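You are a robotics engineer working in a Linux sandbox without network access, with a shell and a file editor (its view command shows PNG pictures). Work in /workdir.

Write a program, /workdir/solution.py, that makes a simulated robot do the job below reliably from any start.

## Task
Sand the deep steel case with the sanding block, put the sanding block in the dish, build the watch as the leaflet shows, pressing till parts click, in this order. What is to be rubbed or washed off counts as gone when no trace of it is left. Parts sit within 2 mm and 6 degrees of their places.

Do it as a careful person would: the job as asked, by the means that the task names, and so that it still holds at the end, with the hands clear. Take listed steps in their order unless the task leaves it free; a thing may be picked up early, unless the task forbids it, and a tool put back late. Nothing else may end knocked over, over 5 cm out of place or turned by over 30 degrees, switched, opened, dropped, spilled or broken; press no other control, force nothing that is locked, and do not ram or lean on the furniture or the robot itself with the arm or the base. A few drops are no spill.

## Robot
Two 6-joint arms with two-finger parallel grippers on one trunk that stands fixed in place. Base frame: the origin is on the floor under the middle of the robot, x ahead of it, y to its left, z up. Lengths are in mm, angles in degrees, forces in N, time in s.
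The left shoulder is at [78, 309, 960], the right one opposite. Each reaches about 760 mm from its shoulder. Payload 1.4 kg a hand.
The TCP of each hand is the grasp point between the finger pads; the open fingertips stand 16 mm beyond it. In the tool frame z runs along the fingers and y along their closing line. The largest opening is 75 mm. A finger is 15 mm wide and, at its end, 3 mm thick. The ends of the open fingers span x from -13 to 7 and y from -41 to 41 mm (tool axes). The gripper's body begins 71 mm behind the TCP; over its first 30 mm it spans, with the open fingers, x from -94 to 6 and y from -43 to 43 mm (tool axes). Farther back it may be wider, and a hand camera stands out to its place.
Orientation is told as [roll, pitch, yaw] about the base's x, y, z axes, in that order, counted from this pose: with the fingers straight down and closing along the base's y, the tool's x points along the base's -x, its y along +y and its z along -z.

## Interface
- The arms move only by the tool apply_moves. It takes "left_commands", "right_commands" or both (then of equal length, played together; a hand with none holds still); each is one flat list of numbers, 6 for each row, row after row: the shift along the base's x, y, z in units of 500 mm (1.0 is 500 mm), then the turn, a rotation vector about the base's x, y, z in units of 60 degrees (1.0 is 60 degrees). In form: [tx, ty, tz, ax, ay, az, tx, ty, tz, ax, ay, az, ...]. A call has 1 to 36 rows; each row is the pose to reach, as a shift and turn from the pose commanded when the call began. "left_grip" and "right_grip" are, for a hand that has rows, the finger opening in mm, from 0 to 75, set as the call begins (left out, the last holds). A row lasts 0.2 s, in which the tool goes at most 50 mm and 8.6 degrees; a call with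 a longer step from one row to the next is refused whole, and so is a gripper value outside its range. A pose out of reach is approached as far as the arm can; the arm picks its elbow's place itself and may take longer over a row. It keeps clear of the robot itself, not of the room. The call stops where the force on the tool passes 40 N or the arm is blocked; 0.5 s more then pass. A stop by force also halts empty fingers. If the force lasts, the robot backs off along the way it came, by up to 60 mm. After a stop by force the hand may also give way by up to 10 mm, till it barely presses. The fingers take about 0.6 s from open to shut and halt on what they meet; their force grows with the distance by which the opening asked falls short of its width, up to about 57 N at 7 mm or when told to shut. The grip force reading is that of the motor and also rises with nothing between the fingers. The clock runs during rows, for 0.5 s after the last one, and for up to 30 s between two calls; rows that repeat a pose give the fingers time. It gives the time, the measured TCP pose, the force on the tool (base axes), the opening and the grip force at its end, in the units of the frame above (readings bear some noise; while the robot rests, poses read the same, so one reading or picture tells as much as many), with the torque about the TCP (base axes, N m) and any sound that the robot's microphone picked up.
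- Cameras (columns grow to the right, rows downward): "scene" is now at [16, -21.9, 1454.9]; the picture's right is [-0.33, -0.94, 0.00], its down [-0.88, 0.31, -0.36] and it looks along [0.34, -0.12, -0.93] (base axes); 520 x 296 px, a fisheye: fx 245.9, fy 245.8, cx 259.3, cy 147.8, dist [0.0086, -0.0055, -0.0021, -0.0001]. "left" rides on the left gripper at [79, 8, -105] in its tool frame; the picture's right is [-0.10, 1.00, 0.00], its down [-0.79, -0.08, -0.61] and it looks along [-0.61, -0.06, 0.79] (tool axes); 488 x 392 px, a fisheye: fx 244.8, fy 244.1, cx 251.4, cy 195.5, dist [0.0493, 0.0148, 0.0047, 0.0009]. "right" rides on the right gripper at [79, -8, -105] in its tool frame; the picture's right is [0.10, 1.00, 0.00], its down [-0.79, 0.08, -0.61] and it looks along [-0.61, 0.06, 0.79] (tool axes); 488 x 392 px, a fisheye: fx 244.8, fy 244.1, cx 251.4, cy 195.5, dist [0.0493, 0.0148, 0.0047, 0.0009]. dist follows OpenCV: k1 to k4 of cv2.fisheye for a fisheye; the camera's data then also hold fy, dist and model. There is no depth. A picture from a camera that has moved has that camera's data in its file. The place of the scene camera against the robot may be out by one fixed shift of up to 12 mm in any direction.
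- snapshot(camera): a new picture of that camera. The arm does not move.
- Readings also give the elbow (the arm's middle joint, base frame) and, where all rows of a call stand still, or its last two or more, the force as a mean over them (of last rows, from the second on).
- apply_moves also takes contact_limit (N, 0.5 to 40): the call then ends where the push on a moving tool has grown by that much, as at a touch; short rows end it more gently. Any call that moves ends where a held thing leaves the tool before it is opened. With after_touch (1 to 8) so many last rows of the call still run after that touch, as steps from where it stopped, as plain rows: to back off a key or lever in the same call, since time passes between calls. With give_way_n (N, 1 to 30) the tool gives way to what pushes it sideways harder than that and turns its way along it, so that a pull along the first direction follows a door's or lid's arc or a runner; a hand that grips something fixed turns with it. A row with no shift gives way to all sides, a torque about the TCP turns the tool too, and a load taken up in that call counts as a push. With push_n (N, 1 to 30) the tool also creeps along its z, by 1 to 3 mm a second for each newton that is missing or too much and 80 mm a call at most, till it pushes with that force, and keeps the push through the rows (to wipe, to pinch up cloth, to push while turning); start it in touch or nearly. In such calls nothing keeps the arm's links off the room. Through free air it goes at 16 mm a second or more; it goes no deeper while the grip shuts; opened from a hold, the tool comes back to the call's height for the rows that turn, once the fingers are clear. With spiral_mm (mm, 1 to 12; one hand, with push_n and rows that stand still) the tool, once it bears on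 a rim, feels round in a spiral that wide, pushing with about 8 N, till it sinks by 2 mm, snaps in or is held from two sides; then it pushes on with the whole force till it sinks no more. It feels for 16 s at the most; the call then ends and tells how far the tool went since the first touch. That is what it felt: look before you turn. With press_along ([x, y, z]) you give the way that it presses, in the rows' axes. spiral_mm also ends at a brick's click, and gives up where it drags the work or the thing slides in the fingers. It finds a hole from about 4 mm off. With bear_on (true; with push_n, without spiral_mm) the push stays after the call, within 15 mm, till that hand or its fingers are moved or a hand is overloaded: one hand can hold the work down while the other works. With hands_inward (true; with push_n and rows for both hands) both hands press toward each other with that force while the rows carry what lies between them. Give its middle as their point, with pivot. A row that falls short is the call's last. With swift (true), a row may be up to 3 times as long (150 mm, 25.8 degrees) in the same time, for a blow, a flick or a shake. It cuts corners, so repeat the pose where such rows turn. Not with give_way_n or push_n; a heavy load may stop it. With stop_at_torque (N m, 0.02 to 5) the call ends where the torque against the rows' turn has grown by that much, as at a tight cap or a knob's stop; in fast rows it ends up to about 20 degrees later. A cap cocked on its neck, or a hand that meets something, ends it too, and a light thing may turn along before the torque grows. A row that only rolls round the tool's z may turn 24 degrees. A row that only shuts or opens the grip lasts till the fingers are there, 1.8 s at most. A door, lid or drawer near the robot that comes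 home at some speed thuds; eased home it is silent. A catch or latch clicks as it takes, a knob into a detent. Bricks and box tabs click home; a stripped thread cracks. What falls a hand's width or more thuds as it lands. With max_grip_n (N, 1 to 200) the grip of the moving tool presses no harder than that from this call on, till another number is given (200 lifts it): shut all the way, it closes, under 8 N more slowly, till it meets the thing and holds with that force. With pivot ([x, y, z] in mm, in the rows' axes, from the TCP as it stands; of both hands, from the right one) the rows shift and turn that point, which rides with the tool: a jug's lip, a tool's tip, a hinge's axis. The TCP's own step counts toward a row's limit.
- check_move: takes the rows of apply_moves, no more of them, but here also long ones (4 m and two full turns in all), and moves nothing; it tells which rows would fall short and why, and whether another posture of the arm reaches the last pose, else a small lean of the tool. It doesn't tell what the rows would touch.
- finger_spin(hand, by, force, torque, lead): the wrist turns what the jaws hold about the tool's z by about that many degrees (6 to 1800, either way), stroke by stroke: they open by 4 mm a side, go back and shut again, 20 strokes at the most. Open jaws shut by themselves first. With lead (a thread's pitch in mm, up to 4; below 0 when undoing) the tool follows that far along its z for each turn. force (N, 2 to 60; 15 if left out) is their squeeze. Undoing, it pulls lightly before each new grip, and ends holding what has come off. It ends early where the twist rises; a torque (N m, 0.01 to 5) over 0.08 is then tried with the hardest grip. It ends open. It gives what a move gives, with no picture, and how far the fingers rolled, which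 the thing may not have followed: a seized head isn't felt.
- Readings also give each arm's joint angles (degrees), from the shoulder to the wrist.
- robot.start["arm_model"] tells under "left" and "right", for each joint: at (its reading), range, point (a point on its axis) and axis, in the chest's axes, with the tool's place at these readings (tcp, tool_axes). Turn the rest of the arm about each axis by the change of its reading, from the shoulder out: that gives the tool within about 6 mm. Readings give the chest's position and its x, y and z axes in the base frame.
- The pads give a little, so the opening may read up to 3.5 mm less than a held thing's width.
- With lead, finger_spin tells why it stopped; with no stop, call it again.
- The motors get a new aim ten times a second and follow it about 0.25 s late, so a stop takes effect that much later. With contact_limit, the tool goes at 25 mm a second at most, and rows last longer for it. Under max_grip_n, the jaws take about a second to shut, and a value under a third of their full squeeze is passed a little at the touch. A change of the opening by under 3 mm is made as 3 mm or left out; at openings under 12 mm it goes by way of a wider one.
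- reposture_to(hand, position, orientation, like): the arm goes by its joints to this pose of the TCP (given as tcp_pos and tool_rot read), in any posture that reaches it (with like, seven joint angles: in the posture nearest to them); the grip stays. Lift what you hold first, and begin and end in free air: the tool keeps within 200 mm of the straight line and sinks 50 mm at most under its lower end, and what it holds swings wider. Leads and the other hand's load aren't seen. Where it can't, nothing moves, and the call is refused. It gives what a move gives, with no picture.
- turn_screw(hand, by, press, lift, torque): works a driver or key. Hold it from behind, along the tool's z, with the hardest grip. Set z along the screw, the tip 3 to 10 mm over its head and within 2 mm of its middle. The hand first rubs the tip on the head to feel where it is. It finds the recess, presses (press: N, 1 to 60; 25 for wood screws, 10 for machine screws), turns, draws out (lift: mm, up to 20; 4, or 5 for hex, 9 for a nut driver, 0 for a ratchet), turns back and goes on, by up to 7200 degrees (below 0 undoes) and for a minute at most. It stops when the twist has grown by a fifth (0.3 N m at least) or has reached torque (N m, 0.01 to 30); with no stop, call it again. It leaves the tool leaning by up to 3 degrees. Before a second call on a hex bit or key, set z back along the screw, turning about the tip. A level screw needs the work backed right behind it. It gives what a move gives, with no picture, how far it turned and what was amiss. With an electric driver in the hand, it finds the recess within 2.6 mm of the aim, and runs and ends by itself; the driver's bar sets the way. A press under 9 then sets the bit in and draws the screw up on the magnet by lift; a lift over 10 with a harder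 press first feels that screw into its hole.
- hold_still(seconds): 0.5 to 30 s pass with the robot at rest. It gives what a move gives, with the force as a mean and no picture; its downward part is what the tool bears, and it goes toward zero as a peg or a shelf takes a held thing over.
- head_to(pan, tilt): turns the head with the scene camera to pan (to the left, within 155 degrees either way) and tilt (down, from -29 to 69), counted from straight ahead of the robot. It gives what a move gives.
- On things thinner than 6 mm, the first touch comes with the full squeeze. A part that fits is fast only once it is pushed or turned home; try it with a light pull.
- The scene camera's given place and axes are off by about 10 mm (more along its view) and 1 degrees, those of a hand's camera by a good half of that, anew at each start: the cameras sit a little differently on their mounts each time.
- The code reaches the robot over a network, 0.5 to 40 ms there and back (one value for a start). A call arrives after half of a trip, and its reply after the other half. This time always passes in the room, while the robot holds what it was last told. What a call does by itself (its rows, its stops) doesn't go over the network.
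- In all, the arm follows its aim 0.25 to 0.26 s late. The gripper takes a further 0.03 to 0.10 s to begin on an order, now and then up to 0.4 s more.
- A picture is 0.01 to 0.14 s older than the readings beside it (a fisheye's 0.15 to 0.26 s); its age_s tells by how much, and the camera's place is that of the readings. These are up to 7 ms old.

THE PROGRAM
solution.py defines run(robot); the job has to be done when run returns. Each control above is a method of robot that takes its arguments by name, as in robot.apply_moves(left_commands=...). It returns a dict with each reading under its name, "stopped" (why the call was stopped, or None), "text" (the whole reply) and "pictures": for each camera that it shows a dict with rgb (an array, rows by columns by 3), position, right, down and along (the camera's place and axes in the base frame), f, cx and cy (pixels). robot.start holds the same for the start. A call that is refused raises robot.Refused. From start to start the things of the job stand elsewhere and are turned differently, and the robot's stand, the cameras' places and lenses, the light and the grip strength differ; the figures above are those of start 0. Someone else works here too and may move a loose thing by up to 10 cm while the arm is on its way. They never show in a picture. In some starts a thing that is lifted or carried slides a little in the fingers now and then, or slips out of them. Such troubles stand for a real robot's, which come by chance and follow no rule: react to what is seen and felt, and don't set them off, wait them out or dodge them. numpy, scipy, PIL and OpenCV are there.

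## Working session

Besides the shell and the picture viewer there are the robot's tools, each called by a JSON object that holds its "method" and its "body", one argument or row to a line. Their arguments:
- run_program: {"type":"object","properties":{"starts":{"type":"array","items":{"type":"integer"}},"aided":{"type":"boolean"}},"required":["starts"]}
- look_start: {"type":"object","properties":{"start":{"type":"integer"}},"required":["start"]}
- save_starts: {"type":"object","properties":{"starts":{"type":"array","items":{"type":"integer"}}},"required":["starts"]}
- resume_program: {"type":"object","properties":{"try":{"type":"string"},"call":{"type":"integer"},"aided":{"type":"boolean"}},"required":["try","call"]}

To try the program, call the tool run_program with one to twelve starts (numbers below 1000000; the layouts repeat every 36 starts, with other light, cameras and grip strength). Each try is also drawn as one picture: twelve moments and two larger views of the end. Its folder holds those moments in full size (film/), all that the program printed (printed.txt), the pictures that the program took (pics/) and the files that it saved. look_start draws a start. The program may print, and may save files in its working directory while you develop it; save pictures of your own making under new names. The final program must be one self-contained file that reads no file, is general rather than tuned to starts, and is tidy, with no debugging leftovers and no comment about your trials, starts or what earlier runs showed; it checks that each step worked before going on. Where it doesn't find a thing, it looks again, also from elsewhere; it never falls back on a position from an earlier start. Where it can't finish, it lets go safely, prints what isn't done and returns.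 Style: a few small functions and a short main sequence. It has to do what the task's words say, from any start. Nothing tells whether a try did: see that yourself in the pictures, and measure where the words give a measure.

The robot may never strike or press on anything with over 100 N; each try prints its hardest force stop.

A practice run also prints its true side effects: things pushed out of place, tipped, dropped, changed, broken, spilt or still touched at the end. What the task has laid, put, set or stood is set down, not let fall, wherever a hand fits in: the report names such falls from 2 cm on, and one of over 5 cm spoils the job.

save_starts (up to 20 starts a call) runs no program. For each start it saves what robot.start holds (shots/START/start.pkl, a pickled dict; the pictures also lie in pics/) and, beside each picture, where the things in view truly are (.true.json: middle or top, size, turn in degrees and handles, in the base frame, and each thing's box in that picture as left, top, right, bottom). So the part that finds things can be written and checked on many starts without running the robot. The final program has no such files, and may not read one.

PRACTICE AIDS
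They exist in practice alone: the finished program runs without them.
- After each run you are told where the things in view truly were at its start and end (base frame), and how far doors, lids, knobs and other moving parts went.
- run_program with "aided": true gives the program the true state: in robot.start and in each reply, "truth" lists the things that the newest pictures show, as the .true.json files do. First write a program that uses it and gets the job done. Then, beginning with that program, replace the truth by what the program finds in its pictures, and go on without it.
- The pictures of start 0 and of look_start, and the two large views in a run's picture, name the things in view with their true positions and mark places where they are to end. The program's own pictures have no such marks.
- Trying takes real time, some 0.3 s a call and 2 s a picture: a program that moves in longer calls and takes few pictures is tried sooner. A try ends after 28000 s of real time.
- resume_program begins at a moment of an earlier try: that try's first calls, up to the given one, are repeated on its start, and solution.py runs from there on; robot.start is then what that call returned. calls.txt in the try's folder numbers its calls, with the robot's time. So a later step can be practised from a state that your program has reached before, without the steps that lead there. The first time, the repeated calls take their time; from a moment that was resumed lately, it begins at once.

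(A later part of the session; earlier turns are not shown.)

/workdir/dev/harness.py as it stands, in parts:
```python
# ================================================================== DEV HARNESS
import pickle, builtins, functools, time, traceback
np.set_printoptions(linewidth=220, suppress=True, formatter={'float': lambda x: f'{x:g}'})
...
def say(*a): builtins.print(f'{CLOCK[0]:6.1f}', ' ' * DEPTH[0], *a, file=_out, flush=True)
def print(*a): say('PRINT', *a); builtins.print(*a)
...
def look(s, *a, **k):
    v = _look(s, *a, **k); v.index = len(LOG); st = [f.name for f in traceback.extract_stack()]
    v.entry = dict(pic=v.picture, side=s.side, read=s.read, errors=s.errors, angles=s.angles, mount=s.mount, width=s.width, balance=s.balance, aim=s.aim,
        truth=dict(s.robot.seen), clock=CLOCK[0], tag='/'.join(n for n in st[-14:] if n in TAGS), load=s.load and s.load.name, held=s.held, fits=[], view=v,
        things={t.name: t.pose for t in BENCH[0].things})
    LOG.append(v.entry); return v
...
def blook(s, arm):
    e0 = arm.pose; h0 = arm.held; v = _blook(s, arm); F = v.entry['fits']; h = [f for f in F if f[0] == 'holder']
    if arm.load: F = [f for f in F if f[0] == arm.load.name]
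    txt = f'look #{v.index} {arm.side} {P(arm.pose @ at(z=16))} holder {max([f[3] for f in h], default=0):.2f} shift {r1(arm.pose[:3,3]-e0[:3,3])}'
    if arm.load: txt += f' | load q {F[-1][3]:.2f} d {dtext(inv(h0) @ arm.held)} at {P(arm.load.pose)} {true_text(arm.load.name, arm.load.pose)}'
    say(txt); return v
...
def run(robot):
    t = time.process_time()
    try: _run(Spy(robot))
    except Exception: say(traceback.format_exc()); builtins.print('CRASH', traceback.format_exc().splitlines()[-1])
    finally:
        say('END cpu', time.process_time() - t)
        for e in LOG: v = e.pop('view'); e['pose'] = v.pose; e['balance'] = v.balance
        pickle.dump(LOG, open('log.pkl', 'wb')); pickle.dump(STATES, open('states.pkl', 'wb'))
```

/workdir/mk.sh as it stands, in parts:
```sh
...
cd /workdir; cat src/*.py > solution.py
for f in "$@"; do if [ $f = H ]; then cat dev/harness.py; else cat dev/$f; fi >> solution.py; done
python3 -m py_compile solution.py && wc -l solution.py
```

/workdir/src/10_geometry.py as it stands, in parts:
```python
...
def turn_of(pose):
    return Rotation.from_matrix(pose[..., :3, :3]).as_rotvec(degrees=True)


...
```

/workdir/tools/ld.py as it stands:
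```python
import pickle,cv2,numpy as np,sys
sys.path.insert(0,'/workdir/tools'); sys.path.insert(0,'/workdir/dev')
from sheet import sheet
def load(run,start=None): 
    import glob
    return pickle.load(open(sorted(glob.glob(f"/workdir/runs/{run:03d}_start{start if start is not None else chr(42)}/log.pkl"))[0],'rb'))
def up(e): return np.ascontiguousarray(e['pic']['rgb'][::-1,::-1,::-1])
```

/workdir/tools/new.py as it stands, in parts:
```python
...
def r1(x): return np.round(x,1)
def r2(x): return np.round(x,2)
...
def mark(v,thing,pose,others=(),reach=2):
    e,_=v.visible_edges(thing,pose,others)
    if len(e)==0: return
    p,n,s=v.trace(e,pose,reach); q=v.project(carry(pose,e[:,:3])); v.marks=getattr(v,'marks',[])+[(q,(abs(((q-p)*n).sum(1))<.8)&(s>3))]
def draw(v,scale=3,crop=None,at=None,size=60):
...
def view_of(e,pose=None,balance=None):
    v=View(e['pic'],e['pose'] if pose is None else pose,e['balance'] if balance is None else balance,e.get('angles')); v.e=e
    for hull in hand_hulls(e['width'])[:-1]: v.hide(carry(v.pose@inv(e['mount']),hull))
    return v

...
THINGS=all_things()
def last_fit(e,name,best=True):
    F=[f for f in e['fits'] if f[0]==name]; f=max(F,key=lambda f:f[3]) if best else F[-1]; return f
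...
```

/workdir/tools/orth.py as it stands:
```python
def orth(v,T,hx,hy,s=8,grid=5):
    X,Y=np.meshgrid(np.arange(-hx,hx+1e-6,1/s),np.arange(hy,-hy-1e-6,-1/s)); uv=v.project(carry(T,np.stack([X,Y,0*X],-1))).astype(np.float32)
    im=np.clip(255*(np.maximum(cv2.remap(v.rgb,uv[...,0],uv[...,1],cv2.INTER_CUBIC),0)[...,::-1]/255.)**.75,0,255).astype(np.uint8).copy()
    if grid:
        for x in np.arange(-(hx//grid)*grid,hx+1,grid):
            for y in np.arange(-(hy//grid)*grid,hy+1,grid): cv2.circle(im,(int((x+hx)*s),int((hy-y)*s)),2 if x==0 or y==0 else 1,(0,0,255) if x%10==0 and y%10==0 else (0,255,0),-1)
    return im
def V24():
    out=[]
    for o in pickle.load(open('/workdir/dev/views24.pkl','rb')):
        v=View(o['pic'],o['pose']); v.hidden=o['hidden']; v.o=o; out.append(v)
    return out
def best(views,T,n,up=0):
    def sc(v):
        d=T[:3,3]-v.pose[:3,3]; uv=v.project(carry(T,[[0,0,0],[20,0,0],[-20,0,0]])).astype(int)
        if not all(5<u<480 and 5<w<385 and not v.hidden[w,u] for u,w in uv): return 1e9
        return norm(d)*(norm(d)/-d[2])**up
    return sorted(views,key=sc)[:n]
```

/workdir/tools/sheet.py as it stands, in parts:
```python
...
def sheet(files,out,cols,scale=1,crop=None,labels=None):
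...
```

```bash
cd /workdir && python3 - <<'E'
import re
s=open('dev/harness.py').read()
s=s.replace("fits=[], view=v,","fits=[], pose=v.pose,")
s=s.replace("        for e in LOG: v = e.pop('view'); e['pose'] = v.pose; e['balance'] = v.balance\n","        say('MAXRSS MB', resource.getrusage(resource.RUSAGE_SELF).ru_maxrss // 1024)\n")
s=s.replace("import pickle, builtins,","import resource, pickle, builtins,")
s=s.replace("    if arm.load: F = [f for f in F if f[0] == arm.load.name]\n","    v.entry.update(pose=v.pose, balance=v.balance)\n    if arm.load: F = [f for f in F if f[0] == arm.load.name]\n")
open('dev/harness.py','w').write(s)
E
cat > ev <<'E'
#!/bin/bash
# ev RUN START... : events
r=$1; shift
for s in "$@"; do echo "== $s"; grep "${P:-TR\|TEXT\|PRINT\|STEP}" $(printf "runs/%03d_start%d/log.txt" $((10#$r)) $s) | sed 's/  */ /g; s/\.0 / /g; s/\.0,/,/g' | cut -c1-${W:-170}; done
E
chmod +x ev; ./ev 32 1 2
```

```text
== 1
 0 STEP 1 @0
 86.2 STEP 2 @29
 86.2 STEP 3 @29
 86.2 STEP 4 @29
 285.1 STEP 5 @116
 293.4 STEP 6 @120
 362.1 STEP 7 @149
 505.4 STEP 8 @189
 570.5 TR before case 3,0 y-90 t0 z22..33 | dial 1,-1 y-89 t0 z25..31 | glass 0,-2 y-23 t0 z33..38
 595 TEXT ['heard: snap', 'stopped in row 2 (right hand): the arm was blocked (hand on something outside); the commanded pose is now the measured one'] [0.5, -0.4, 2.0] w
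 597.7 TR after clicks 1 case 3,0 y-90 t0 z22..33 | dial 1,-1 y-89 t0 z24..31 | glass 1,0 y-23 t0 z32..37
 597.7 STEP 9 @249
 697.5 TR before case 2,-1 y-90 t0 z22..33 | dial 0,-1 y-89 t0 z24..31 | glass 0,-1 y-23 t0 z32..37 | bezel -3,0 y-81 t7 z30..45
 716.5 TEXT ['heard: snap'] [-2.2, -1.4, 21.6] width 38.8
 721.4 TR after clicks 1 case 2,0 y-88 t0 z22..33 | dial 1,0 y-86 t0 z24..31 | glass 0,0 y-21 t0 z32..37 | bezel 0,0 y-86 t0 z31..38
 721.4 STEP 10 @325
 834.8 TR before case 3,0 y-91 t0 z22..33 | dial 1,0 y-89 t0 z24..31 | glass 1,0 y-24 t0 z32..37 | bezel 1,0 y-90 t0 z31..38 | buckle 2,67 y-91 t1 z22..28
 858.1 TEXT ['heard: snap'] [2.4, 2, 22.5] width 37.2
 863 TR after clicks 1 case 3,0 y-91 t0 z22..33 | dial 1,0 y-90 t0 z24..31 | glass 1,0 y-24 t0 z32..37 | bezel 1,0 y-90 t0 z31..38 | buckle 2,67 y-91 t0 z22..26
 863 STEP 11 @402
 929.3 TR before case 3,0 y-91 t0 z22..33 | dial 1,0 y-90 t0 z24..31 | glass 1,0 y-25 t0 z32..37 | bezel 1,0 y-90 t0 z31..38 | buckle 2,67 y-91 t0 z22..26 | tail -1,-81 y
 951.6 TEXT ['heard: snap'] [2.4, -0.3, 15.1] width 38.0
 956.3 TR after clicks 1 case 3,0 y-92 t0 z22..33 | dial 1,0 y-90 t0 z24..31 | glass 1,0 y-25 t0 z32..37 | bezel 1,0 y-90 t0 z31..38 | buckle 2,66 y-91 t0 z22..26 | tail 
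== 2
 0 STEP 1 @0
 85.3 STEP 2 @29
 85.3 STEP 3 @29
 85.3 STEP 4 @29
 263.7 STEP 5 @114
 294.5 STEP 6 @121
 422.7 STEP 7 @161
 627.3 STEP 8 @236
 749.2 TEXT ["left hand out of reach, approached as far as the arm can: row 10 (row 10: the arm would meet the robot's body; short by 4 mm and 1 degrees)"] [0.5, -0.2, 0.
 750.3 TEXT ["left hand out of reach, approached as far as the arm can: row 2 (row 2: the arm would meet the robot's body; short by 5 mm and 2 degrees)"] [-0.8, -0.4, 0.0
 769.3 TEXT ["left hand out of reach, approached as far as the arm can: row 10 (row 10: the arm would meet the robot's body; short by 5 mm and 2 degrees)"] [0, -0.1, 0.4]
 770.4 TEXT ["left hand out of reach, approached as far as the arm can: row 2 (row 2: the arm would meet the robot's body; short by 6 mm and 2 degrees)"] [0.5, -0.1, 0.1]
 789.3 TEXT ["left hand out of reach, approached as far as the arm can: row 10 (row 10: the arm would meet the robot's body; short by 5 mm and 2 degrees)"] [0.4, -0.6, 0.
 790.2 TEXT ["left hand out of reach, approached as far as the arm can: row 1 (row 1: the arm would meet the robot's body; short by 3 mm and 1 degrees)"] [0.8, -0.4, 0.5]
 810.7 TEXT ["left hand out of reach, approached as far as the arm can: row 9 (row 9: the arm would meet the robot's body; short by 3 mm and 1 degrees)"] [-0.2, -0.9, 2.9
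 811.9 TEXT ["left hand out of reach, approached as far as the arm can: row 2 (row 2: the arm would meet the robot's body; short by 5 mm and 2 degrees)"] [0.4, 0.8, 0.9] 
 831.1 TEXT ["left hand out of reach, approached as far as the arm can: row 10 (row 10: the arm would meet the robot's body; short by 6 mm and 2 degrees)"] [0.1, 1.4, 3.0
 832.2 TEXT ["left hand out of reach, approached as far as the arm can: row 2 (row 2: the arm would meet the robot's body; short by 6 mm and 2 degrees)"] [0.6, 0.1, 1.4] 
 856.1 TEXT ["left hand out of reach, approached as far as the arm can: row 10 (row 10: the arm would meet the robot's body; short by 7 mm and 2 degrees)"] [0.1, -0.3, 1.
 857.3 TEXT ["left hand out of reach, approached as far as the arm can: row 2 (row 2: the arm would meet the robot's body; short by 6 mm and 2 degrees)"] [-0.4, -0.3, 0.3
 877.9 TEXT ["left hand out of reach, approached as far as the arm can: row 10 (row 10: the arm would meet the robot's body; short by 6 mm and 2 degrees)"] [-0.6, 0.4, 1.
 878.8 TEXT ["left hand out of reach, approached as far as the arm can: row 1 (row 1: the arm would meet the robot's body; short by 3 mm and 1 degrees)"] [-0.2, -0.1, 0.3
 897.7 TEXT ["left hand out of reach, approached as far as the arm can: row 10 (row 10: the arm would meet the robot's body; short by 5 mm and 2 degrees)"] [-1.3, 0.3, -2
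 898.8 TEXT ["left hand out of reach, approached as far as the arm can: row 2 (row 2: the arm would meet the robot's body; short by 6 mm and 2 degrees)"] [0.4, 0.2, 0.6] 
 898.8 PRINT trying again: the hand does not get to its place
 943.9 TEXT ['stopped in row 3 (left hand): the held thing left the tool; the commanded pose is now the measured one'] [-8.4, 5, 0.3] width 24.9
 943.9 PRINT trying again: the glass slipped out
 943.9 PRINT trying again: no hold on the glass serves
 943.9 PRINT trying again: no hold on the glass serves
 943.9 PRINT trying again: no hold on the glass serves
 943.9 PRINT no hold on the glass serves; not done: fitting the glass, fitting the bezel, fitting the buckle strap, fitting the tail strap
```

```bash
cd /workdir && ./lg 32 2 'STEP 8' 60 1 'arrive'
```

```text
 627.3 STEP 8 @236
 627.3 > fit_cover glass 5 8 @236
 627.3 > take glass 0.00 None @236
 627.3 route glass left tool (-152.7 179.8 35 y0 t19.9) lean 20 goal 0 cpu 0.2
 643.8 detect glass ok #42 0.97 q 0.40 next [] (-143.5 178.1 14.3 y0 t0.2) T[-149 181 17..22 y-83 t0] E[5.2 -2.9 -2.1]
 643.8 look #42 left (-140.6 175.2 46.5 y-0.5 t20.3) holder 0.87 shift [6.7 -3 -0.1]
 643.8 detect glass any ok #42 0.97 q 0.98 next [0.22] (-143.5 178.1 14.3 y0 t0.2) T[-149 181 17..22 y-83 t0] E[5.3 -2.9 -2.1]
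 643.8 route glass left tool (-145.5 178.1 33.3 y0 t20.2) lean 20 goal 0 cpu 0.2
 651.6 detect parts board ok #43 0.78 q 0.95 next [] (-106.9 144 -3.8 y96.3 t0.7) T[-118 149 0..19 y-83 t0] E[10.8 -4.9 -3.3 -0.7d]
 651.6 detect glass ok #43 1.00 q 0.25 next [] (-138.8 175.8 12.9 y0 t0.3) T[-149 181 17..22 y-83 t0] E[10 -5.1 -3.5]
 651.6 look #43 left (-134.5 177 18.2 y-0.2 t20.7) holder 0.91 shift [4.8 -0.7 -0.4]
 659.8 detect parts board ok #44 0.77 q 0.94 next [] (-105 144.2 -4.3 y95.9 t0.8) T[-118 149 0..19 y-83 t0] E[12.7 -4.8 -3.8 -1.1d]
 659.8 detect glass ok #44 0.97 q 0.21 next [] (-136.7 176 12.3 y0 t0.3) T[-149 181 17..22 y-83 t0] E[12.1 -5 -4.1]
 659.8 look #44 left (-133.6 176.6 15.9 y-0.4 t20.2) holder 0.87 shift [2.4 0.6 -0.6]
 666.2 look #45 left (-135 177.8 31.5 y-0.5 t19.8) holder 0.86 shift [1 -0.1 -1.4] | load q 0.92 d [0 0 0.1][-0.2 -0.1 0] at (-138.7 177.8 28 y-0.4 t0.1) T[-152 182 33..38 y-83 t1] E[13.1 -4.2 -4.4]
 666.2 route glass left tool (-140.4 177.8 46.6 y-0.5 t19.8) lean 20 goal 0 cpu 0.0
 666.2 > land left case (0 0 11.3 y0 t0.0) [0.80 0.80 4] @256
 681.1 look #46 left (0.4 3 52.4 y1.1 t19.3) holder 0.87 shift [-4.2 2.8 2] | load q 0.36 d [0 -0.1 0.1][0.1 -0.4 0] at (-3.3 2.8 49 y1.2 t0.2) T[-5 3 50..55 y-82 t0] E[1.5 -0.2 -0.4]
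 688.3 look #47 left (2.3 -1.4 36.2 y0.5 t19.9) holder 0.82 shift [-1.8 -1.1 -0.8] | load q 0.76 d [-0.7 0.1 -0.2][-1 2.2 3] at (-2 -1.4 32.6 y3.7 t2.1) T[-3 -1 34..39 y-83 t0] E[0.9 -0.4 -0.8]
 695.5 look #48 left (4.6 -0.2 36.7 y-2.7 t22.1) holder 0.81 shift [-0.1 0 0.4] | load q 0.57 d [-6.6 1.7 -0.2][-1 0.3 -0] at (-6.2 1.7 32.6 y0.4 t1.3) T[-1 0 34..40 y-87 t2] E[-5.4 1.8 -1.8]
 714.1 look #49 left (10.1 -1.9 36.9 y-2.6 t22.0) holder 0.82 shift [-0.4 -0.3 0.5] | load q 0.61 d [-5.6 0.8 0.1][-1.2 0 -0] at (-6.3 0.9 33 y0.5 t1.4) T[5 -2 33..40 y-86 t3] E[-11.5 2.9 -1.4]
 727 look #50 left (16 -2.8 37.5 y-2.6 t22.1) holder 0.85 shift [-0.1 0.1 0.1] | load q 0.48 d [-6.1 0.7 -0.2][-0.9 0 -0] at (-6.5 0.8 33.4 y0.4 t0.8) T[11 -2 33..41 y-86 t4] E[-17.7 2.8 -1.0]
 734.5 look #51 left (21 -2.2 37.7 y-2.7 t22.3) holder 0.86 shift [-2.2 1.2 0.1] | load q 0.40 d [-4.1 -0.3 0.3][-1.4 -0.1 -0.5] at (-5.5 1.1 34 y-0.1 t1.4) T[16 -2 33..42 y-86 t4] E[-21.8 3.1 -0.4]
 749.2 TEXT ["left hand out of reach, approached as far as the arm can: row 10 (row 10: the arm would meet the robot's body; short by 4 mm and 1 degrees)"] [0.5, -0.2, 0.7] width 38.9
 750.3 TEXT ["left hand out of reach, approached as far as the arm can: row 2 (row 2: the arm would meet the robot's body; short by 5 mm and 2 degrees)"] [-0.8, -0.4, 0.0] width 38.9
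 769.3 TEXT ["left hand out of reach, approached as far as the arm can: row 10 (row 10: the arm would meet the robot's body; short by 5 mm and 2 degrees)"] [0.0, -0.1, 0.4] width 38.9
 770.4 TEXT ["left hand out of reach, approached as far as the arm can: row 2 (row 2: the arm would meet the robot's body; short by 6 mm and 2 degrees)"] [0.5, -0.1, 0.1] width 38.9
 789.3 TEXT ["left hand out of reach, approached as far as the arm can: row 10 (row 10: the arm would meet the robot's body; short by 5 mm and 2 degrees)"] [0.4, -0.6, 0.7] width 38.9
 790.2 TEXT ["left hand out of reach, approached as far as the arm can: row 1 (row 1: the arm would meet the robot's body; short by 3 mm and 1 degrees)"] [0.8, -0.4, 0.5] width 38.9
 791.5 detect buckle strap NO #52 nan q 0.20 next [] (-168.7 8.4 0.2 y-97 t0.4) T[-172 -33 0..4 y80 t0] E[-2.2 -1 -0.1 3.0d]
 791.5 look #52 left (-149.8 -43.8 37.7 y-31.5 t74.6) holder 0.41 shift [0 0 -0.1] | load q 0.12 d [0 0 0][0 0 -0] at (-156.2 -28.4 16.3 y-34.4 t52.6) T[-152 -30 26..70 y-117 t56] E[-6.3 2.4 -30.1]
 810.7 TEXT ["left hand out of reach, approached as far as the arm can: row 9 (row 9: the arm would meet the robot's body; short by 3 mm and 1 degrees)"] [-0.2, -0.9, 2.9] width 38.9
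 811.9 TEXT ["left hand out of reach, approached as far as the arm can: row 2 (row 2: the arm would meet the robot's body; short by 5 mm and 2 degrees)"] [0.4, 0.8, 0.9] width 38.9
 831.1 TEXT ["left hand out of reach, approached as far as the arm can: row 10 (row 10: the arm would meet the robot's body; short by 6 mm and 2 degrees)"] [0.1, 1.4, 3.0] width 38.9
 832.2 TEXT ["left hand out of reach, approached as far as the arm can: row 2 (row 2: the arm would meet the robot's body; short by 6 mm and 2 degrees)"] [0.6, 0.1, 1.4] width 38.9
 856.1 TEXT ["left hand out of reach, approached as far as the arm can: row 10 (row 10: the arm would meet the robot's body; short by 7 mm and 2 degrees)"] [0.1, -0.3, 1.3] width 38.9
 857.3 TEXT ["left hand out of reach, approached as far as the arm can: row 2 (row 2: the arm would meet the robot's body; short by 6 mm and 2 degrees)"] [-0.4, -0.3, 0.3] width 38.9
 858.6 detect buckle strap NO #53 nan q 0.27 next [] (-158.4 6.2 -0.3 y-98.1 t0.1) T[-172 -33 0..4 y80 t0] E[7.4 -3 -0.3 1.9d]
 858.6 look #53 left (-147.6 -43.6 36.9 y-30.9 t74.8) holder 0.47 shift [0 0 0] | load q 0.14 d [0 0 0][0 0 -0] at (-154.3 -28.6 15.4 y-33.8 t52.7) T[-149 -30 25..69 y-116 t56] E[-7.4 2.2 -30.0]
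 877.9 TEXT ["left hand out of reach, approached as far as the arm can: row 10 (row 10: the arm would meet the robot's body; short by 6 mm and 2 degrees)"] [-0.6, 0.4, 1.3] width 38.6
 878.8 TEXT ["left hand out of reach, approached as far as the arm can: row 1 (row 1: the arm would meet the robot's body; short by 3 mm and 1 degrees)"] [-0.2, -0.1, 0.3] width 38.6
 897.7 TEXT ["left hand out of reach, approached as far as the arm can: row 10 (row 10: the arm would meet the robot's body; short by 5 mm and 2 degrees)"] [-1.3, 0.3, -2.8] width 38.6
 898.8 TEXT ["left hand out of reach, approached as far as the arm can: row 2 (row 2: the arm would meet the robot's body; short by 6 mm and 2 degrees)"] [0.4, 0.2, 0.6] width 38.6
 898.8 ! land Trouble('the hand does not get to its place')
 898.8 ! fit_cover Trouble('the hand does not get to its place')
 898.8 PRINT trying again: the hand does not get to its place
 898.8 > fit_cover glass 5 8 @339
 898.8 route glass left tool (-161.6 -37 41.1 y-30.9 t74.8) lean 21 goal 8 cpu 0.0
 898.8 > land left case (0 0 11.3 y-120 t0.0) [0.80 0.80 4] @339
 920.5 look #54 left (-15.1 -22 50.1 y-121.7 t22.2) holder 0.78 shift [1.4 0.3 1.2] | load q 0.17 d [0 0 0][0 0 -0] at (0.8 -0.4 46.5 y-119.2 t0.2) T[-12 -18 42..52 y159 t6] E[12.6 17.6 2.1]
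 932.8 look #55 left (-15.1 -19.4 39.3 y-121.8 t22.0) holder 0.76 shift [1.4 2 0.4] | load q 0.62 d [-4.5 0.1 -0.3][-0.4 0.1 -1] at (3 6.2 35.5 y-120.2 t1.1) T[-12 -15 30..43 y159 t8] E[14.9 21.1 1.1]
 940 look #56 left (-16.1 -26.5 40.3 y-120.9 t22.7) holder 0.76 shift [0.9 -0.2 0.7] | load q 0.69 d [-6.3 -2.2 -0.7][-1.4 0.5 0.5] at (2.9 5.8 35.7 y-118.8 t1.4) T[-13 -22 31..44 y159 t9] E[15.7 27.7
 943.9 TEXT ['stopped in row 3 (left hand): the held thing left the tool; the commanded pose is now the measured one'] [-8.4, 5.0, 0.3] width 24.9
 943.9 ! land Trouble('the glass slipped out')
 943.9 ! fit_cover Trouble('the glass slipped out')
 943.9 PRINT trying again: the glass slipped out
 943.9 > fit_cover glass 5 8 @363
 943.9 > take glass 0.00 None @363
 943.9 ! take Trouble('no hold on the glass serves')
 943.9 ! fit_cover Trouble('no hold on the glass serves')
```

```bash
cd /workdir && W=210 ./lg 32 3 'STEP 8' 42 1 'arrive' | sed 's/holder 0/h/; s/ shift / /'; echo; W=210 ./lg 32 5 'STEP 10' 14 1 'arrive'
```

```text
 558.3 STEP 8 @225
 558.3 > fit_cover glass 5 8 @225
 558.3 > take glass 0.00 None @225
 558.3 route glass left tool (-65.2 223.2 34 y15 t25.0) lean 25 goal 0 cpu 0.1
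 570.9 detect glass ok #39 0.82 q 0.40 next [] (-58.9 223.9 10.9 y0 t0.1) T[-62 223 17..22 y-88 t0] E[2.8 0.9 -5.5]
 570.9 look #39 left (-59.7 224.7 44.4 y15.1 t24.5) h.85 [0 0 0]
 570.9 detect glass any ok #39 0.82 q 0.88 next [0.24] (-59 223.9 10.9 y0 t0.1) T[-62 223 17..22 y-88 t0] E[2.8 0.9 -5.5]
 570.9 route glass left tool (-62 223.1 29.9 y15 t25.1) lean 25 goal 0 cpu 0.1
 579.3 detect parts board ok #40 0.85 q 0.96 next [] (-29.5 189.5 -6 y91.9 t0.4) T[-33 189 0..19 y-88 t0] E[3.2 0.5 -5.5 -0.1d]
 579.3 detect glass ok #40 0.91 q 0.94 next [] (-58.5 223.5 10.8 y0 t0.1) T[-62 223 17..22 y-88 t0] E[3.3 0.6 -5.6]
 579.3 look #40 left (-55.6 225.5 15.1 y15.1 t25.2) h.79 [0 0 0.1]
 585.8 look #41 left (-58.2 225.3 29.2 y14.9 t24.5) h.85 [0 0.8 -0.1] | load q 0.73 d [0 0 -0.1][-0.1 0.7 -0] at (-62.5 224.2 25.2 y0 t1.2) T[-66 224 31..37 y-88 t1] E[3.3 0.2 -6.2]
 585.8 route glass left tool (-64.6 223.6 43.7 y14.9 t24.5) lean 26 goal 0 cpu 0.0
 585.8 > land left case (0 0 11.3 y0 t0.0) [0.80 0.80 4] @239
 599.1 look #42 left (6.3 4.9 51 y15.2 t25.9) h.84 [1.3 2.5 -0] | load q 0.66 d [0.2 0.1 0.3][0.1 -1.5 -0] at (2.2 3.8 47.3 y0.2 t1.7) T[1 4 48..54 y-88 t1] E[1 -0.2 -1.1]
 606.5 look #43 left (3.3 -1.5 36.2 y14.7 t24.1) h.81 [-1.3 -2 -0.2] | load q 0.76 d [0 0 -0.2][-0.4 0.4 0] at (-0.8 -2.5 32.4 y-0.2 t0.7) T[-3 -3 34..40 y-88 t1] E[2 0.5 -2.0]
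 614.4 look #44 left (4.2 0.5 36.3 y14.9 t25.0) h.82 [0 -0.1 -0.1] | load q 0.71 d [0.2 -0.3 -0][0 -0.2 0] at (0.3 -0.7 32.4 y0 t0.5) T[-2 0 34..39 y-88 t1] E[2.1 -0.7 -2.0]
 614.4 > let_go left @256
 620.9 detect glass ok #45 0.47 q 0.40 next [] (-5.2 -0.5 33.6 y0 t0.3) T[-2 0 33..39 y-87 t1] E[-3.4 -0.5 0.2]
 620.9 look #45 left (2.1 1.7 57 y14.8 t24.4) h.85 [-0.3 -0.1 0.3]
 628.6 look #46 left (-40.8 79.1 65 y75.1 t15.3) h.89 [-1.1 1.7 3.5]
 634 look #47 left (-48.2 48.5 83.8 y90 t1.9) h.89 [2.2 0.3 0.9]
 634 ! fit_cover Trouble('the glass is not in its seat')
 634 PRINT trying again: the glass is not in its seat
 634 > fit_cover glass 5 8 @267
 634 > take glass 0.00 None @267
 634 route glass left tool (-6.1 2.6 52.5 y-75 t25.0) lean 25 goal 1 cpu 0.1
 648.6 detect glass ok #48 0.57 q 0.69 next [] (-2.1 -1.2 33 y0 t0.1) T[-2 0 33..39 y-87 t1] E[-0.3 -1.2 -0.4]
 648.6 look #48 left (-1 -2.9 48 y-74.8 t25.0) h.88 [2 0.8 -1.7]
 648.6 detect glass any ok #48 0.54 q 0.67 next [0.21] (-2.1 -1.2 33 y0 t0.1) T[-2 0 33..39 y-87 t1] E[-0.2 -1.2 -0.4]
 648.6 route glass left tool (-3.7 -0.3 52 y-30 t19.9) lean 20 goal 0 cpu 0.1
 655 detect glass NO #49 0.35 q 0.50 next [] (0.2 -1.6 31.4 y0 t0.1) T[-2 0 33..39 y-87 t1] E[2 -1.6 -2.0]
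 655 look #49 left (0.6 -2.2 46.9 y-30.3 t19.9) h.89 [-0.9 0 -0.2]
 655 detect glass any NO #49 0.35 q 0.50 next [0.14] (0.2 -1.6 31.4 y0 t0.1) T[-2 0 33..39 y-87 t1] E[2 -1.6 -2.0]
 655 > search glass @274
 661.8 look #50 left (-51 -2.7 124.6 y-0.1 t19.6) h.92 [0.3 -1.7 -0.1]
 661.8 detect parts board any ok #50 0.80 q 1.00 next [0.35] (-32.9 189.5 -0.6 y92.3 t0.4) T[-33 189 0..19 y-88 t0] E[-0.1 0.5 -0.1 0.3d]
 661.8 detect strap rest any ok #50 0.65 q 0.97 next [] (-133.6 -209.6 -1.8 y103.3 t1.1) T[-134 -208 0..17 y-77 t0] E[0.1 -1.4 -1.3 0.3d]
 661.8 detect dish any ok #50 0.55 q 0.85 next [] (-2.6 -216.2 -0.3 y15.9 t0.3) T[-3 -215 0..14 y16 t0] E[0.1 -1.2 -0.1 -0.1d]
 661.8 detect glass any ok #50 0.45 q 0.59 next [0.25] (-0.1 0.4 30.7 y0 t0.1) T[-2 0 33..39 y-87 t1] E[1.7 0.4 -2.7]
 661.8 route glass left tool (-1.8 1.3 49.7 y-30 t19.9) lean 20 goal 0 cpu 0.1
 692.9 detect glass NO #51 0.38 q 0.45 next [] (-3.7 3.6 33.4 y0 t0.3) T[-2 0 33..39 y-87 t1] E[-1.9 3.6 -0.1]

 678.9 STEP 10 @273
 678.9 > fit_strap buckle strap @273
 678.9 > straighten 1.00 @273
 686.3 look #50 left (1.1 -26.1 86.8 y-74.5 t14.0) holder 0.95 shift [1.9 0.6 -2]
 686.3 case (0 0 21.7 y-1.5 t0.0) T[1 0 22..33 y-94 t0] E[1 -0.1 -0.4 2.5d]
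 686.3 > take buckle strap [0 3.5 3.5 7 7] None @276
 686.3 route buckle strap right tool (-192.9 -40.1 19.3 y-0.1 t7.8) lean 8 goal 0 cpu 0.1
 715.2 look #51 right (-190.9 -39.5 48.9 y0.1 t7.4) holder 0.36 shift [0 0 0]
 715.2 detect buckle strap any NO #51 0.23 q 0.30 next [0.22] (-123.2 -164.3 21.5 y83.3 t0.1) T[-173 -39 0..4 y179 t0] E[54.6 -82.9 21.6 84.3d]
 715.2 > search buckle strap @282
```

```bash
cd /workdir && for s in 0 1 3 4 5 6 7 8 9 10 11; do echo "== $s"; awk '/> land/{l=($0 ~ /case/)} /load q/{if(l)last=$0} /> let_go/{if(l&&last)print last; last=""} /> take/{t=$4} /detect (movement|dial|glass|bezel|buckle|tail)/{if(g){print "     " $0; g=0}} /> let_go/{g=l}' runs/032_start$s/log.txt | sed 's/  */ /g; s/holder.*load//; s/ d \[.*\] at//; s/ next [^(]*//; s/^ *[0-9.]* //' | cut -c1-150; done
```

```text
== 0
== 1
look #27 right (2.0 -1.7 37.7 y-30.0 t9.2)  q 0.67 (-0.7 0.0 33.8 y-119.9 t0.9) T[-2 0 34..40 y159 t3] E[1.1 0.0 -0.9]
detect movement ring ok #28 0.75 q 0.82(-0.1 0.2 24.5 y-119.9 t0.1) T[0 0 25..29 y160 t0] E[-0.3 0.2 -0.2]
look #35 right (3.8 2.5 36.3 y30.0 t8.3)  q 0.93 (0.4 0.5 32.0 y0.2 t0.1) T[0 1 32..39 y-90 t1] E[0.2 -0.5 0.6 0.2d]
detect dial ok #36 0.73 q 0.78(-0.1 -0.3 24.5 y0.7 t0.0) T[0 0 24..31 y-89 t0] E[-0.3 -0.3 0.1 -0.3d]
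look #42 right (0.2 1.1 34.5 y88.7 t9.9)  q 0.77 (0.0 -0.7 34.9 y59.9 t0.1) T[0 -2 35..42 y-23 t2] E[-0.2 1.3 -1.5]
detect glass ok #43 0.47 q 0.60(0.3 -2.4 33.0 y59.9 t0.1) T[0 -2 33..38 y-23 t0] E[0.1 -0.4 -0.4]
look #55 right (0.0 -0.3 36.5 y0.0 t8.6)  q 0.69 (-0.5 -0.3 34.3 y0.0 t0.6) T[-3 0 34..44 y-81 t3] E[2.2 -0.3 -1.2]
detect bezel NO #56 0.45 q 0.59(-4.3 -0.1 36.6 y0.0 t0.3) T[-3 0 30..45 y-81 t7] E[-1.5 -0.1 2.1]
look #70 right (1.4 49.7 27.4 y87.9 t8.3)  q 0.81 (0.7 23.6 27.3 y88.4 t0.2) T[2 66 27..32 y-92 t2] E[-0.3 0.3 -0.6 0.4d]
detect buckle strap ok #71 0.55 q 0.72(1.3 23.5 21.7 y89.0 t0.1) T[2 67 22..28 y-91 t1] E[-0.2 -0.8 -1.2 0.0d]
look #80 right (-1.0 -51.0 28.4 y89.2 t6.9)  q 0.75 (-0.6 -23.7 26.9 y-90.9 t0.3) T[-2 -81 27..34 y-91 t1] E[0.3 0.6 -2.6 0.1d]
detect tail strap ok #81 0.68 q 0.83(-0.1 -23.9 21.7 y-91.8 t0.1) T[-1 -81 23..28 y-92 t0] E[-1.1 0.4 -1.5 0.2d]
== 3
look #29 left (3.2 -3.2 39.9 y-45.1 t20.4)  q 0.59 (-0.4 0.2 34.9 y-89.9 t0.3) T[-1 1 36..40 y-177 t0] E[0.4 -0.8 -0.8]
detect movement ring ok #30 0.96 q 0.97(-0.1 0.3 24.5 y-89.9 t0.1) T[0 0 25..29 y-178 t0] E[-0.3 0.3 -0.3]
look #37 left (3.2 0.7 36.5 y15.1 t25.1)  q 0.94 (0.3 -0.1 31.0 y-0.0 t0.3) T[-1 0 32..40 y-90 t0] E[1.1 -0.1 -1.4 -0.0d]
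detect dial ok #38 0.61 q 0.74(0.5 -0.2 24.5 y-2.9 t0.0) T[1 0 24..31 y-93 t0] E[-0.7 -0.2 0.1 0.1d]
look #44 left (4.2 0.5 36.3 y14.9 t25.0)  q 0.71 (0.3 -0.7 32.4 y-0.0 t0.5) T[-2 0 34..39 y-88 t1] E[2.1 -0.7 -2.0]
detect glass ok #45 0.47 q 0.40(-5.2 -0.5 33.6 y-0.0 t0.3) T[-2 0 33..39 y-87 t1] E[-3.4 -0.5 0.2]
== 4
look #27 right (1.4 2.5 38.9 y60.0 t20.7)  q 0.51 (0.2 0.9 39.8 y0.0 t0.1) T[0 1 40..45 y-94 t1] E[-0.0 -0.1 0.0]
detect movement ring ok #28 0.56 q 0.68(-0.5 0.2 24.5 y0.0 t0.1) T[0 0 25..29 y-92 t0] E[-0.7 0.2 -0.3]
== 5
look #22 left (1.3 -0.1 36.2 y29.2 t1.4)  q 0.77 (-0.1 -0.7 35.3 y28.9 t0.5) T[0 -1 34..39 y-47 t0] E[-0.3 0.3 0.5]
detect movement ring ok #23 0.81 q 0.87(-0.1 0.2 24.5 y28.9 t0.1) T[0 0 25..29 y-47 t0] E[-0.3 0.2 -0.2]
look #30 left (1.9 2.2 37.3 y44.3 t8.2)  q 0.90 (-0.1 -0.0 33.0 y-1.1 t0.3) T[0 0 32..40 y-91 t1] E[-0.3 -0.0 0.6 -0.1d]
detect dial ok #31 0.79 q 0.82(-0.1 0.5 24.5 y-1.4 t0.0) T[0 0 24..31 y-91 t0] E[-0.3 0.5 0.1 -0.4d]
look #36 left (1.0 -2.8 36.3 y-76.1 t7.7)  q 0.83 (0.4 0.1 34.5 y-120.8 t1.1) T[0 1 35..41 y162 t1] E[0.2 -1.0 -0.9]
detect glass ok #37 0.49 q 0.62(-1.0 0.7 33.0 y-120.8 t0.1) T[-1 0 33..38 y158 t0] E[-0.2 0.7 -0.4]
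look #45 left (2.5 -0.1 35.7 y-1.4 t7.1)  q 0.65 (0.1 -0.0 32.7 y-1.3 t0.5) T[-1 0 32..41 y-79 t3] E[0.9 -0.1 -0.8]
detect bezel ok #46 0.70 q 0.79(-1.0 0.1 32.5 y-1.3 t0.1) T[-1 0 32..39 y-79 t0] E[-0.2 0.1 0.0]
== 6
look #21 left (0.9 -2.6 37.1 y-89.8 t8.3)  q 0.62 (1.0 0.2 34.5 y0.1 t0.7) T[0 1 36..41 y-122 t1] E[0.8 -0.8 -2.3]
detect movement ring ok #22 0.60 q 0.71(0.4 0.3 24.5 y0.1 t0.0) T[0 0 25..29 y-123 t0] E[0.2 0.3 -0.3]
look #28 left (2.3 1.6 36.7 y15.4 t8.3)  q 0.96 (-0.5 0.7 33.4 y0.2 t0.4) T[-1 1 33..41 y-90 t2] E[0.3 -0.3 0.0 0.2d]
detect dial ok #29 0.73 q 0.78(0.3 -0.6 24.5 y-0.3 t0.0) T[0 -1 24..31 y-90 t0] E[0.1 0.4 0.1 -0.3d]
look #35 left (-1.0 -2.5 33.5 y-105.0 t8.8)  q 0.89 (-0.6 -1.0 32.4 y-120.0 t0.2) T[0 1 34..41 y118 t2] E[-0.8 -2.0 -3.0]
detect glass ok #36 0.52 q 0.65(-0.6 0.0 30.9 y-120.0 t0.1) T[0 1 33..38 y119 t0] E[-0.8 -1.0 -2.5]
look #46 left (3.6 1.3 34.7 y15.1 t9.2)  q 0.73 (0.6 0.1 32.9 y-150.1 t0.4) T[-1 0 33..39 y89 t1] E[1.4 0.1 -0.5]
detect glass NO #47 0.45 q 0.59(2.1 1.2 31.1 y-150.1 t0.1) T[0 1 33..38 y89 t0] E[1.9 0.2 -2.3]
look #55 left (1.4 3.5 35.3 y75.5 t10.0)  q 0.82 (0.6 0.3 33.7 y-119.9 t0.3) T[0 -1 35..40 y119 t1] E[0.4 1.3 -1.7]
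detect glass ok #56 0.47 q 0.60(0.0 -1.3 33.0 y-119.9 t0.0) T[0 -1 33..38 y119 t0] E[-0.2 -0.3 -0.4]
look #66 left (4.0 -0.5 39.7 y-0.1 t8.5)  q 0.74 (0.5 -0.5 35.7 y-0.1 t0.6) T[0 12 36..44 y-122 t0] E[0.3 -12.5 -0.8]
detect bezel NO #67 0.40 q 0.54(-3.6 -2.8 36.8 y-0.1 t0.1) T[0 13 24..50 y-123 t18] E[-3.8 -15.7 3.3]
== 7
look #22 right (0.5 -1.0 41.4 y-45.2 t6.6)  q 0.68 (0.0 0.3 35.5 y-150.0 t0.9) T[-2 1 36..43 y120 t2] E[1.8 -0.7 -1.2]
detect movement ring ok #23 0.98 q 0.99(0.1 -0.0 24.5 y-149.9 t0.0) T[0 0 25..29 y121 t0] E[-0.1 -0.0 -0.3]
look #29 right (3.2 2.1 37.5 y29.5 t8.7)  q 0.95 (-0.2 0.5 33.3 y0.2 t0.2) T[0 1 33..40 y-90 t1] E[-0.4 -0.5 0.9 0.2d]
detect dial ok #30 0.82 q 0.86(0.5 -1.5 24.5 y1.5 t0.0) T[0 -2 24..31 y-88 t0] E[0.3 0.5 0.1 -0.5d]
== 8
== 9
look #25 left (-0.8 -2.8 37.3 y-119.5 t8.3)  q 0.56 (0.5 -0.4 35.1 y-119.6 t0.4) T[0 -1 34..41 y165 t3] E[0.3 0.5 -0.7]
detect movement ring ok #26 0.59 q 0.70(0.0 0.7 24.5 y-119.6 t0.1) T[0 0 25..29 y163 t0] E[-0.2 0.7 -0.3]
look #32 left (1.6 -2.0 37.6 y-44.4 t7.7)  q 0.96 (-0.4 0.1 34.0 y0.6 t0.2) T[0 0 32..41 y-89 t2] E[-0.6 0.1 0.6 -0.4d]
detect dial ok #33 0.73 q 0.79(-0.3 -0.4 24.5 y1.1 t0.1) T[-1 0 24..31 y-89 t0] E[0.5 -0.4 0.1 0.1d]
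look #40 left (2.2 -2.1 36.4 y-44.3 t8.9)  q 0.83 (0.1 -0.2 35.0 y0.6 t0.8) T[-1 1 35..41 y-74 t2] E[0.9 -1.2 -0.4]
detect glass ok #41 0.47 q 0.60(-0.1 1.1 33.0 y0.6 t0.0) T[0 1 33..38 y-72 t0] E[-0.3 0.1 -0.4]
look #51 left (0.2 0.5 36.0 y60.0 t7.5)  q 0.68 (-0.4 -0.7 33.5 y60.5 t0.5) T[0 0 32..40 y-17 t1] E[-0.6 -0.8 1.0]
detect bezel ok #52 0.68 q 0.78(-0.0 0.2 32.6 y60.5 t0.1) T[0 0 32..39 y-17 t0] E[-0.2 0.2 0.1]
== 10
look #23 left (2.7 -1.6 35.6 y-14.8 t13.2)  q 0.55 (-1.1 -0.1 34.7 y90.1 t0.1) T[-1 -1 33..39 y32 t3] E[-0.3 0.9 1.0]
detect movement ring ok #24 0.67 q 0.76(0.3 1.4 24.5 y90.1 t0.1) T[0 1 25..29 y31 t0] E[0.1 0.4 -0.2]
look #31 left (2.1 -1.5 38.5 y-45.0 t21.3)  q 0.93 (0.2 0.5 32.9 y0.3 t0.3) T[0 1 33..40 y-89 t0] E[-0.0 -0.5 -0.5 -0.7d]
detect dial ok #32 0.66 q 0.74(-0.3 0.9 24.5 y0.3 t0.1) T[0 1 24..31 y-89 t0] E[-0.5 -0.1 0.1 -0.7d]
look #38 left (2.3 -2.2 37.7 y-45.2 t19.3)  q 0.64 (-0.1 -0.6 35.0 y-0.1 t0.1) T[0 0 34..40 y-58 t0] E[-0.3 -0.5 0.6]
detect glass NO #39 0.21 q 0.26(-2.3 4.2 33.3 y-0.1 t0.2) T[0 0 33..38 y-58 t0] E[-2.5 4.2 -0.1]
look #47 right (3.8 1.2 36.1 y15.2 t8.0)  q 0.60 (-0.0 0.5 33.7 y0.2 t0.3) T[0 0 33..39 y-58 t1] E[-0.2 0.5 0.3]
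detect glass ok #48 0.54 q 0.67(0.0 -0.2 33.0 y0.2 t0.0) T[0 0 33..38 y-58 t0] E[-0.2 -0.2 -0.4]
look #58 right (3.8 -0.4 39.5 y-0.1 t14.0)  q 0.76 (0.8 -0.5 33.2 y-0.3 t1.2) T[-1 0 32..43 y-60 t3] E[1.5 -0.5 -1.3]
detect bezel ok #59 0.81 q 0.87(-0.9 0.2 32.5 y-0.3 t0.1) T[-1 0 32..39 y-60 t0] E[-0.1 0.2 0.0]
== 11
look #23 left (3.2 -2.1 38.2 y-44.5 t24.2)  q 0.53 (0.4 -0.0 35.2 y0.2 t0.2) T[-2 3 37..43 y-89 t1] E[2.2 -3.0 -2.6]
detect movement ring ok #24 0.68 q 0.78(0.3 -0.3 24.5 y0.2 t0.1) T[0 0 24..29 y-91 t0] E[0.1 -0.3 -0.3]
```

```bash
cd /workdir && W=230 ./lg 32 6 'STEP 9' 32 1 'zzz' | sed 's/holder 0/h/; s/ shift / /; s/ next \[[^]]*\]//'
```

```text
 726.6 STEP 9 @324
 726.6 > fit_cover bezel 6.80 39 @324
 726.6 > take bezel 0.00 None @324
 726.6 route bezel left tool (-104.7 189.1 37.6 y0 t7.5) lean 8 goal 0 cpu 0.2
 736 detect bezel ok #61 0.60 q 0.54 (-100.5 186.7 15 y0 t0.2) T[-104 189 17..24 y-122 t0] E[3.3 -2.3 -1.5]
 736 look #61 left (-96.2 185.6 44.2 y-0.1 t7.8) h.92 [5.3 -2.8 -2.2]
 736 detect bezel any ok #61 0.60 q 0.71 (-100.5 186.7 15 y0 t0.2) T[-104 189 17..24 y-122 t0] E[3.3 -2.3 -1.5]
 736 route bezel left tool (-99.5 186.8 34.9 y0 t8.2) lean 8 goal 0 cpu 0.2
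 742.4 arrive [0.8 -0.5 0.8] F [0.5, 0.4, 0.3]
 743.6 detect parts board ok #62 0.85 q 1.00 (-55.1 200.3 -2.2 y57.4 t0.4) T[-62 204 0..19 y-122 t0] E[6.6 -3.7 -1.7 -0.6d]
 743.6 detect bezel ok #62 0.60 q 0.71 (-97.5 185.6 14.2 y0 t0.2) T[-104 189 17..24 y-122 t0] E[6.3 -3.4 -2.3]
 743.6 look #62 left (-93.4 186.1 18.8 y-0.2 t8.4) h.90 [2.9 -0.1 -1.1]
 750 look #63 left (-92.7 185.1 32.3 y-0.3 t8.7) h.84 [3.4 -1.5 -2.3] | load q 0.68 d [0 0.1 0][0.4 -0.1 -0] at (-96.4 185.1 28.6 y-0.3 t0.5) T[-107 190 34..41 y-122 t0] E[10.4 -4.9 -4.9]
 750 route bezel left tool (-95.1 185.1 48.1 y-0.3 t8.7) lean 8 goal 0 cpu 0.0
 750 > land left case (0 0 10.8 y0 t0.0) [0.80 0.80 4] @337
 760.5 look #64 left (-1.6 -2.6 52.8 y0.7 t7.8) h.77 [-6.1 -1.8 2.1] | load q 0.76 d [0.1 0 -0.2][0.2 0.1 -0] at (-5.3 -2.5 49 y0.6 t0.9) T[-6 9 49..57 y-121 t1] E[0.6 -11.6 -0.5]
 766.3 arrive [0.5 -0.9 4.4] F [-2.5, 1.1, 1.9]
 772 arrive [0.9 -0.7 4.3] F [-1.1, 0.9, 1.8]
 777.9 arrive [0.2 -0.4 4.5] F [-0.2, -0.7, 2.8]
 779.1 look #65 left (2.6 -1.8 39.8 y-0.4 t8.8) h.75 [-0.8 -2 0.4] | load q 0.80 d [0 0 -0.1][-0.3 -0.3 0] at (-1.1 -1.7 35.8 y-0.4 t0.7) T[-2 10 37..44 y-123 t0] E[0.7 -11.7 -0.7]
 785.4 arrive [0.8 -1 4.6] F [-1.0, -0.6, 3.1]
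 786.7 look #66 left (4 -0.5 39.7 y-0.1 t8.5) h.75 [-0.2 0 0.1] | load q 0.74 d [0.1 -0.1 -0][0.2 -0.2 -0] at (0.5 -0.5 35.7 y-0.1 t0.6) T[0 12 36..44 y-122 t0] E[0.3 -12.5 -0.8]
 786.7 > let_go left @361
 793.2 detect bezel NO #67 0.40 q 0.54 (-3.6 -2.8 36.8 y-0.1 t0.1) T[0 13 24..50 y-123 t18] E[-3.8 -15.7 3.3]
 793.2 look #67 left (0.3 2.2 54.8 y0 t7.3) h.75 [-0.2 0.6 0.2]
 799.4 look #68 left (25.6 -31 94.1 y-44.4 t8.1) h.62 [3.1 1.9 -2.2]
 807.9 look #69 left (18.9 37.5 95.9 y44.7 t7.7) h.79 [-2.8 7.2 2.6]
 807.9 ! fit_cover Trouble('the bezel is not in its seat')
 807.9 PRINT trying again: the bezel is not in its seat
 807.9 > fit_cover bezel 6.80 39 @372
 807.9 > take bezel 0.00 None @372
 807.9 route bezel left tool (1.1 0.2 55.7 y44.9 t8.4) lean 8 goal 1 cpu 0.2
```

```bash
cd /workdir && sed -n 90,140p tools/new.py; cat dev/pv.py; cat > /tmp/a.py <<'E'
exec(open('/workdir/tools/new.py').read())
L=load(32,6); ims=[]
for i in (61,63,64,66):
    e=L[i]; f=last_fit(e,'holder'); v=view_of(e,f[4]); mark(v,THINGS['holder'],f[2]); ims.append(draw(v,1.6)); print(i,r2(f[3]),r1((inv(f[1])@f[2])[:3,3]),r1(turn_of(inv(f[1])@f[2])))
sheet(ims,'v/a.png',2,1)
E
python3 /tmp/a.py
```

```text
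    e=_C[run,start][i]; f=last_fit(e,name) if pose is None else (name,pose,pose,0,e['pose']); v=view_of(e,f[4])
    if marks:
        oth=[]
        for n,p in e['things'].items():
            if p is not None and n!=name: t=all_things()[n]; t.pose=p; oth.append(t)
        mark(v,THINGS[name],f[2],oth)
    im=draw(v,scale,at=f[2]@at(*THINGS[name].corners.mean(0)),size=size); cv2.putText(im,f'{start}#{i} q{f[3]:.2f}',(3,14),0,.5,(0,0,255),1); return im

def fake_bench(holder):
    A=Arm; globals()['Arm']=lambda r,s:type('A',(),{'load':None,'side':s})()
    b=Bench(None); globals()['Arm']=A
    b.holder.pose=holder; b.case.pose=holder@at(z=CASE_FOOT); return b
MID = {'glass': 2.6, 'movement ring': 2.25, 'dial': 3.6, 'bezel': 3.5, 'sanding block': 11, 'dish': 7.2, 'parts board': 9.5, 'strap rest': 8.5}
def true_holder(L):
    c=next(e['truth']['deep steel case'] for e in L if 'deep steel case' in e['truth'])['centre']
    return np.array([round((c[0]-22)/50)*50+19.8, round(c[1]/50)*50, 740])
def err(name,pose,truth,H,H0):
    t=truth.get(NAMES.get(name,name))
    if t is None or 'centre' not in t or pose is None: return None
    mid=carry(pose,{'tail strap':(56.7,0,1.8),'buckle strap':(42.7,0,2),'case':(2.2,0,5.9)}.get(name,(0,0,MID.get(name,0))))
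    dy=wrap(yaw_of(pose)-t.get('yaw',0)-{'dial':90,'case':90,'buckle strap':180}.get(name,0))
    if name not in ('dial','tail strap','buckle strap'): dy=(dy+90)%180-90
    if name in ('glass','bezel','movement ring'): dy=0
    return np.r_[mid-H[:3,3]-(t['centre']-H0),dy]
# pv.py RUN START thing scale size cols i j k ... : crops round the case (thing '-' = no marks)
exec(open('/workdir/tools/new.py').read())
run,st,name,scale,size,cols=int(sys.argv[1]),int(sys.argv[2]),sys.argv[3],float(sys.argv[4]),int(sys.argv[5]),int(sys.argv[6]); L=load(run,st); ims=[]
for i in map(int,sys.argv[7:]):
    e=L[i]
    if name in THINGS and any(f[0]==name for f in e['fits']): im=shot(run,st,i,name,scale,size)
    else:
        v=view_of(e); im=draw(v,scale,at=v.pose@inv(e['mount'])@at(z=16) if name=='tip' else e['things']['case']@at(0,float(name[1:] or 0) if name[0]=='-' else 0,8),size=size); cv2.putText(im,f'{st}#{i}',(3,14),0,.5,(0,0,255),1)
    ims.append(im)
sheet(ims,'/workdir/v/a.png',cols,1)
61 0.92 [-6.6  4.4  0.9] [ 1.3 -0.1  0.8]
63 0.84 [-3.7  2.9  2.8] [1.  1.6 0.8]
64 0.77 [ 7.   0.9 -2.2] [-1.1 -0.5 -0.7]
66 0.75 [ 0.2 -0.  -0.1] [-0.2  0.1  0. ]
```

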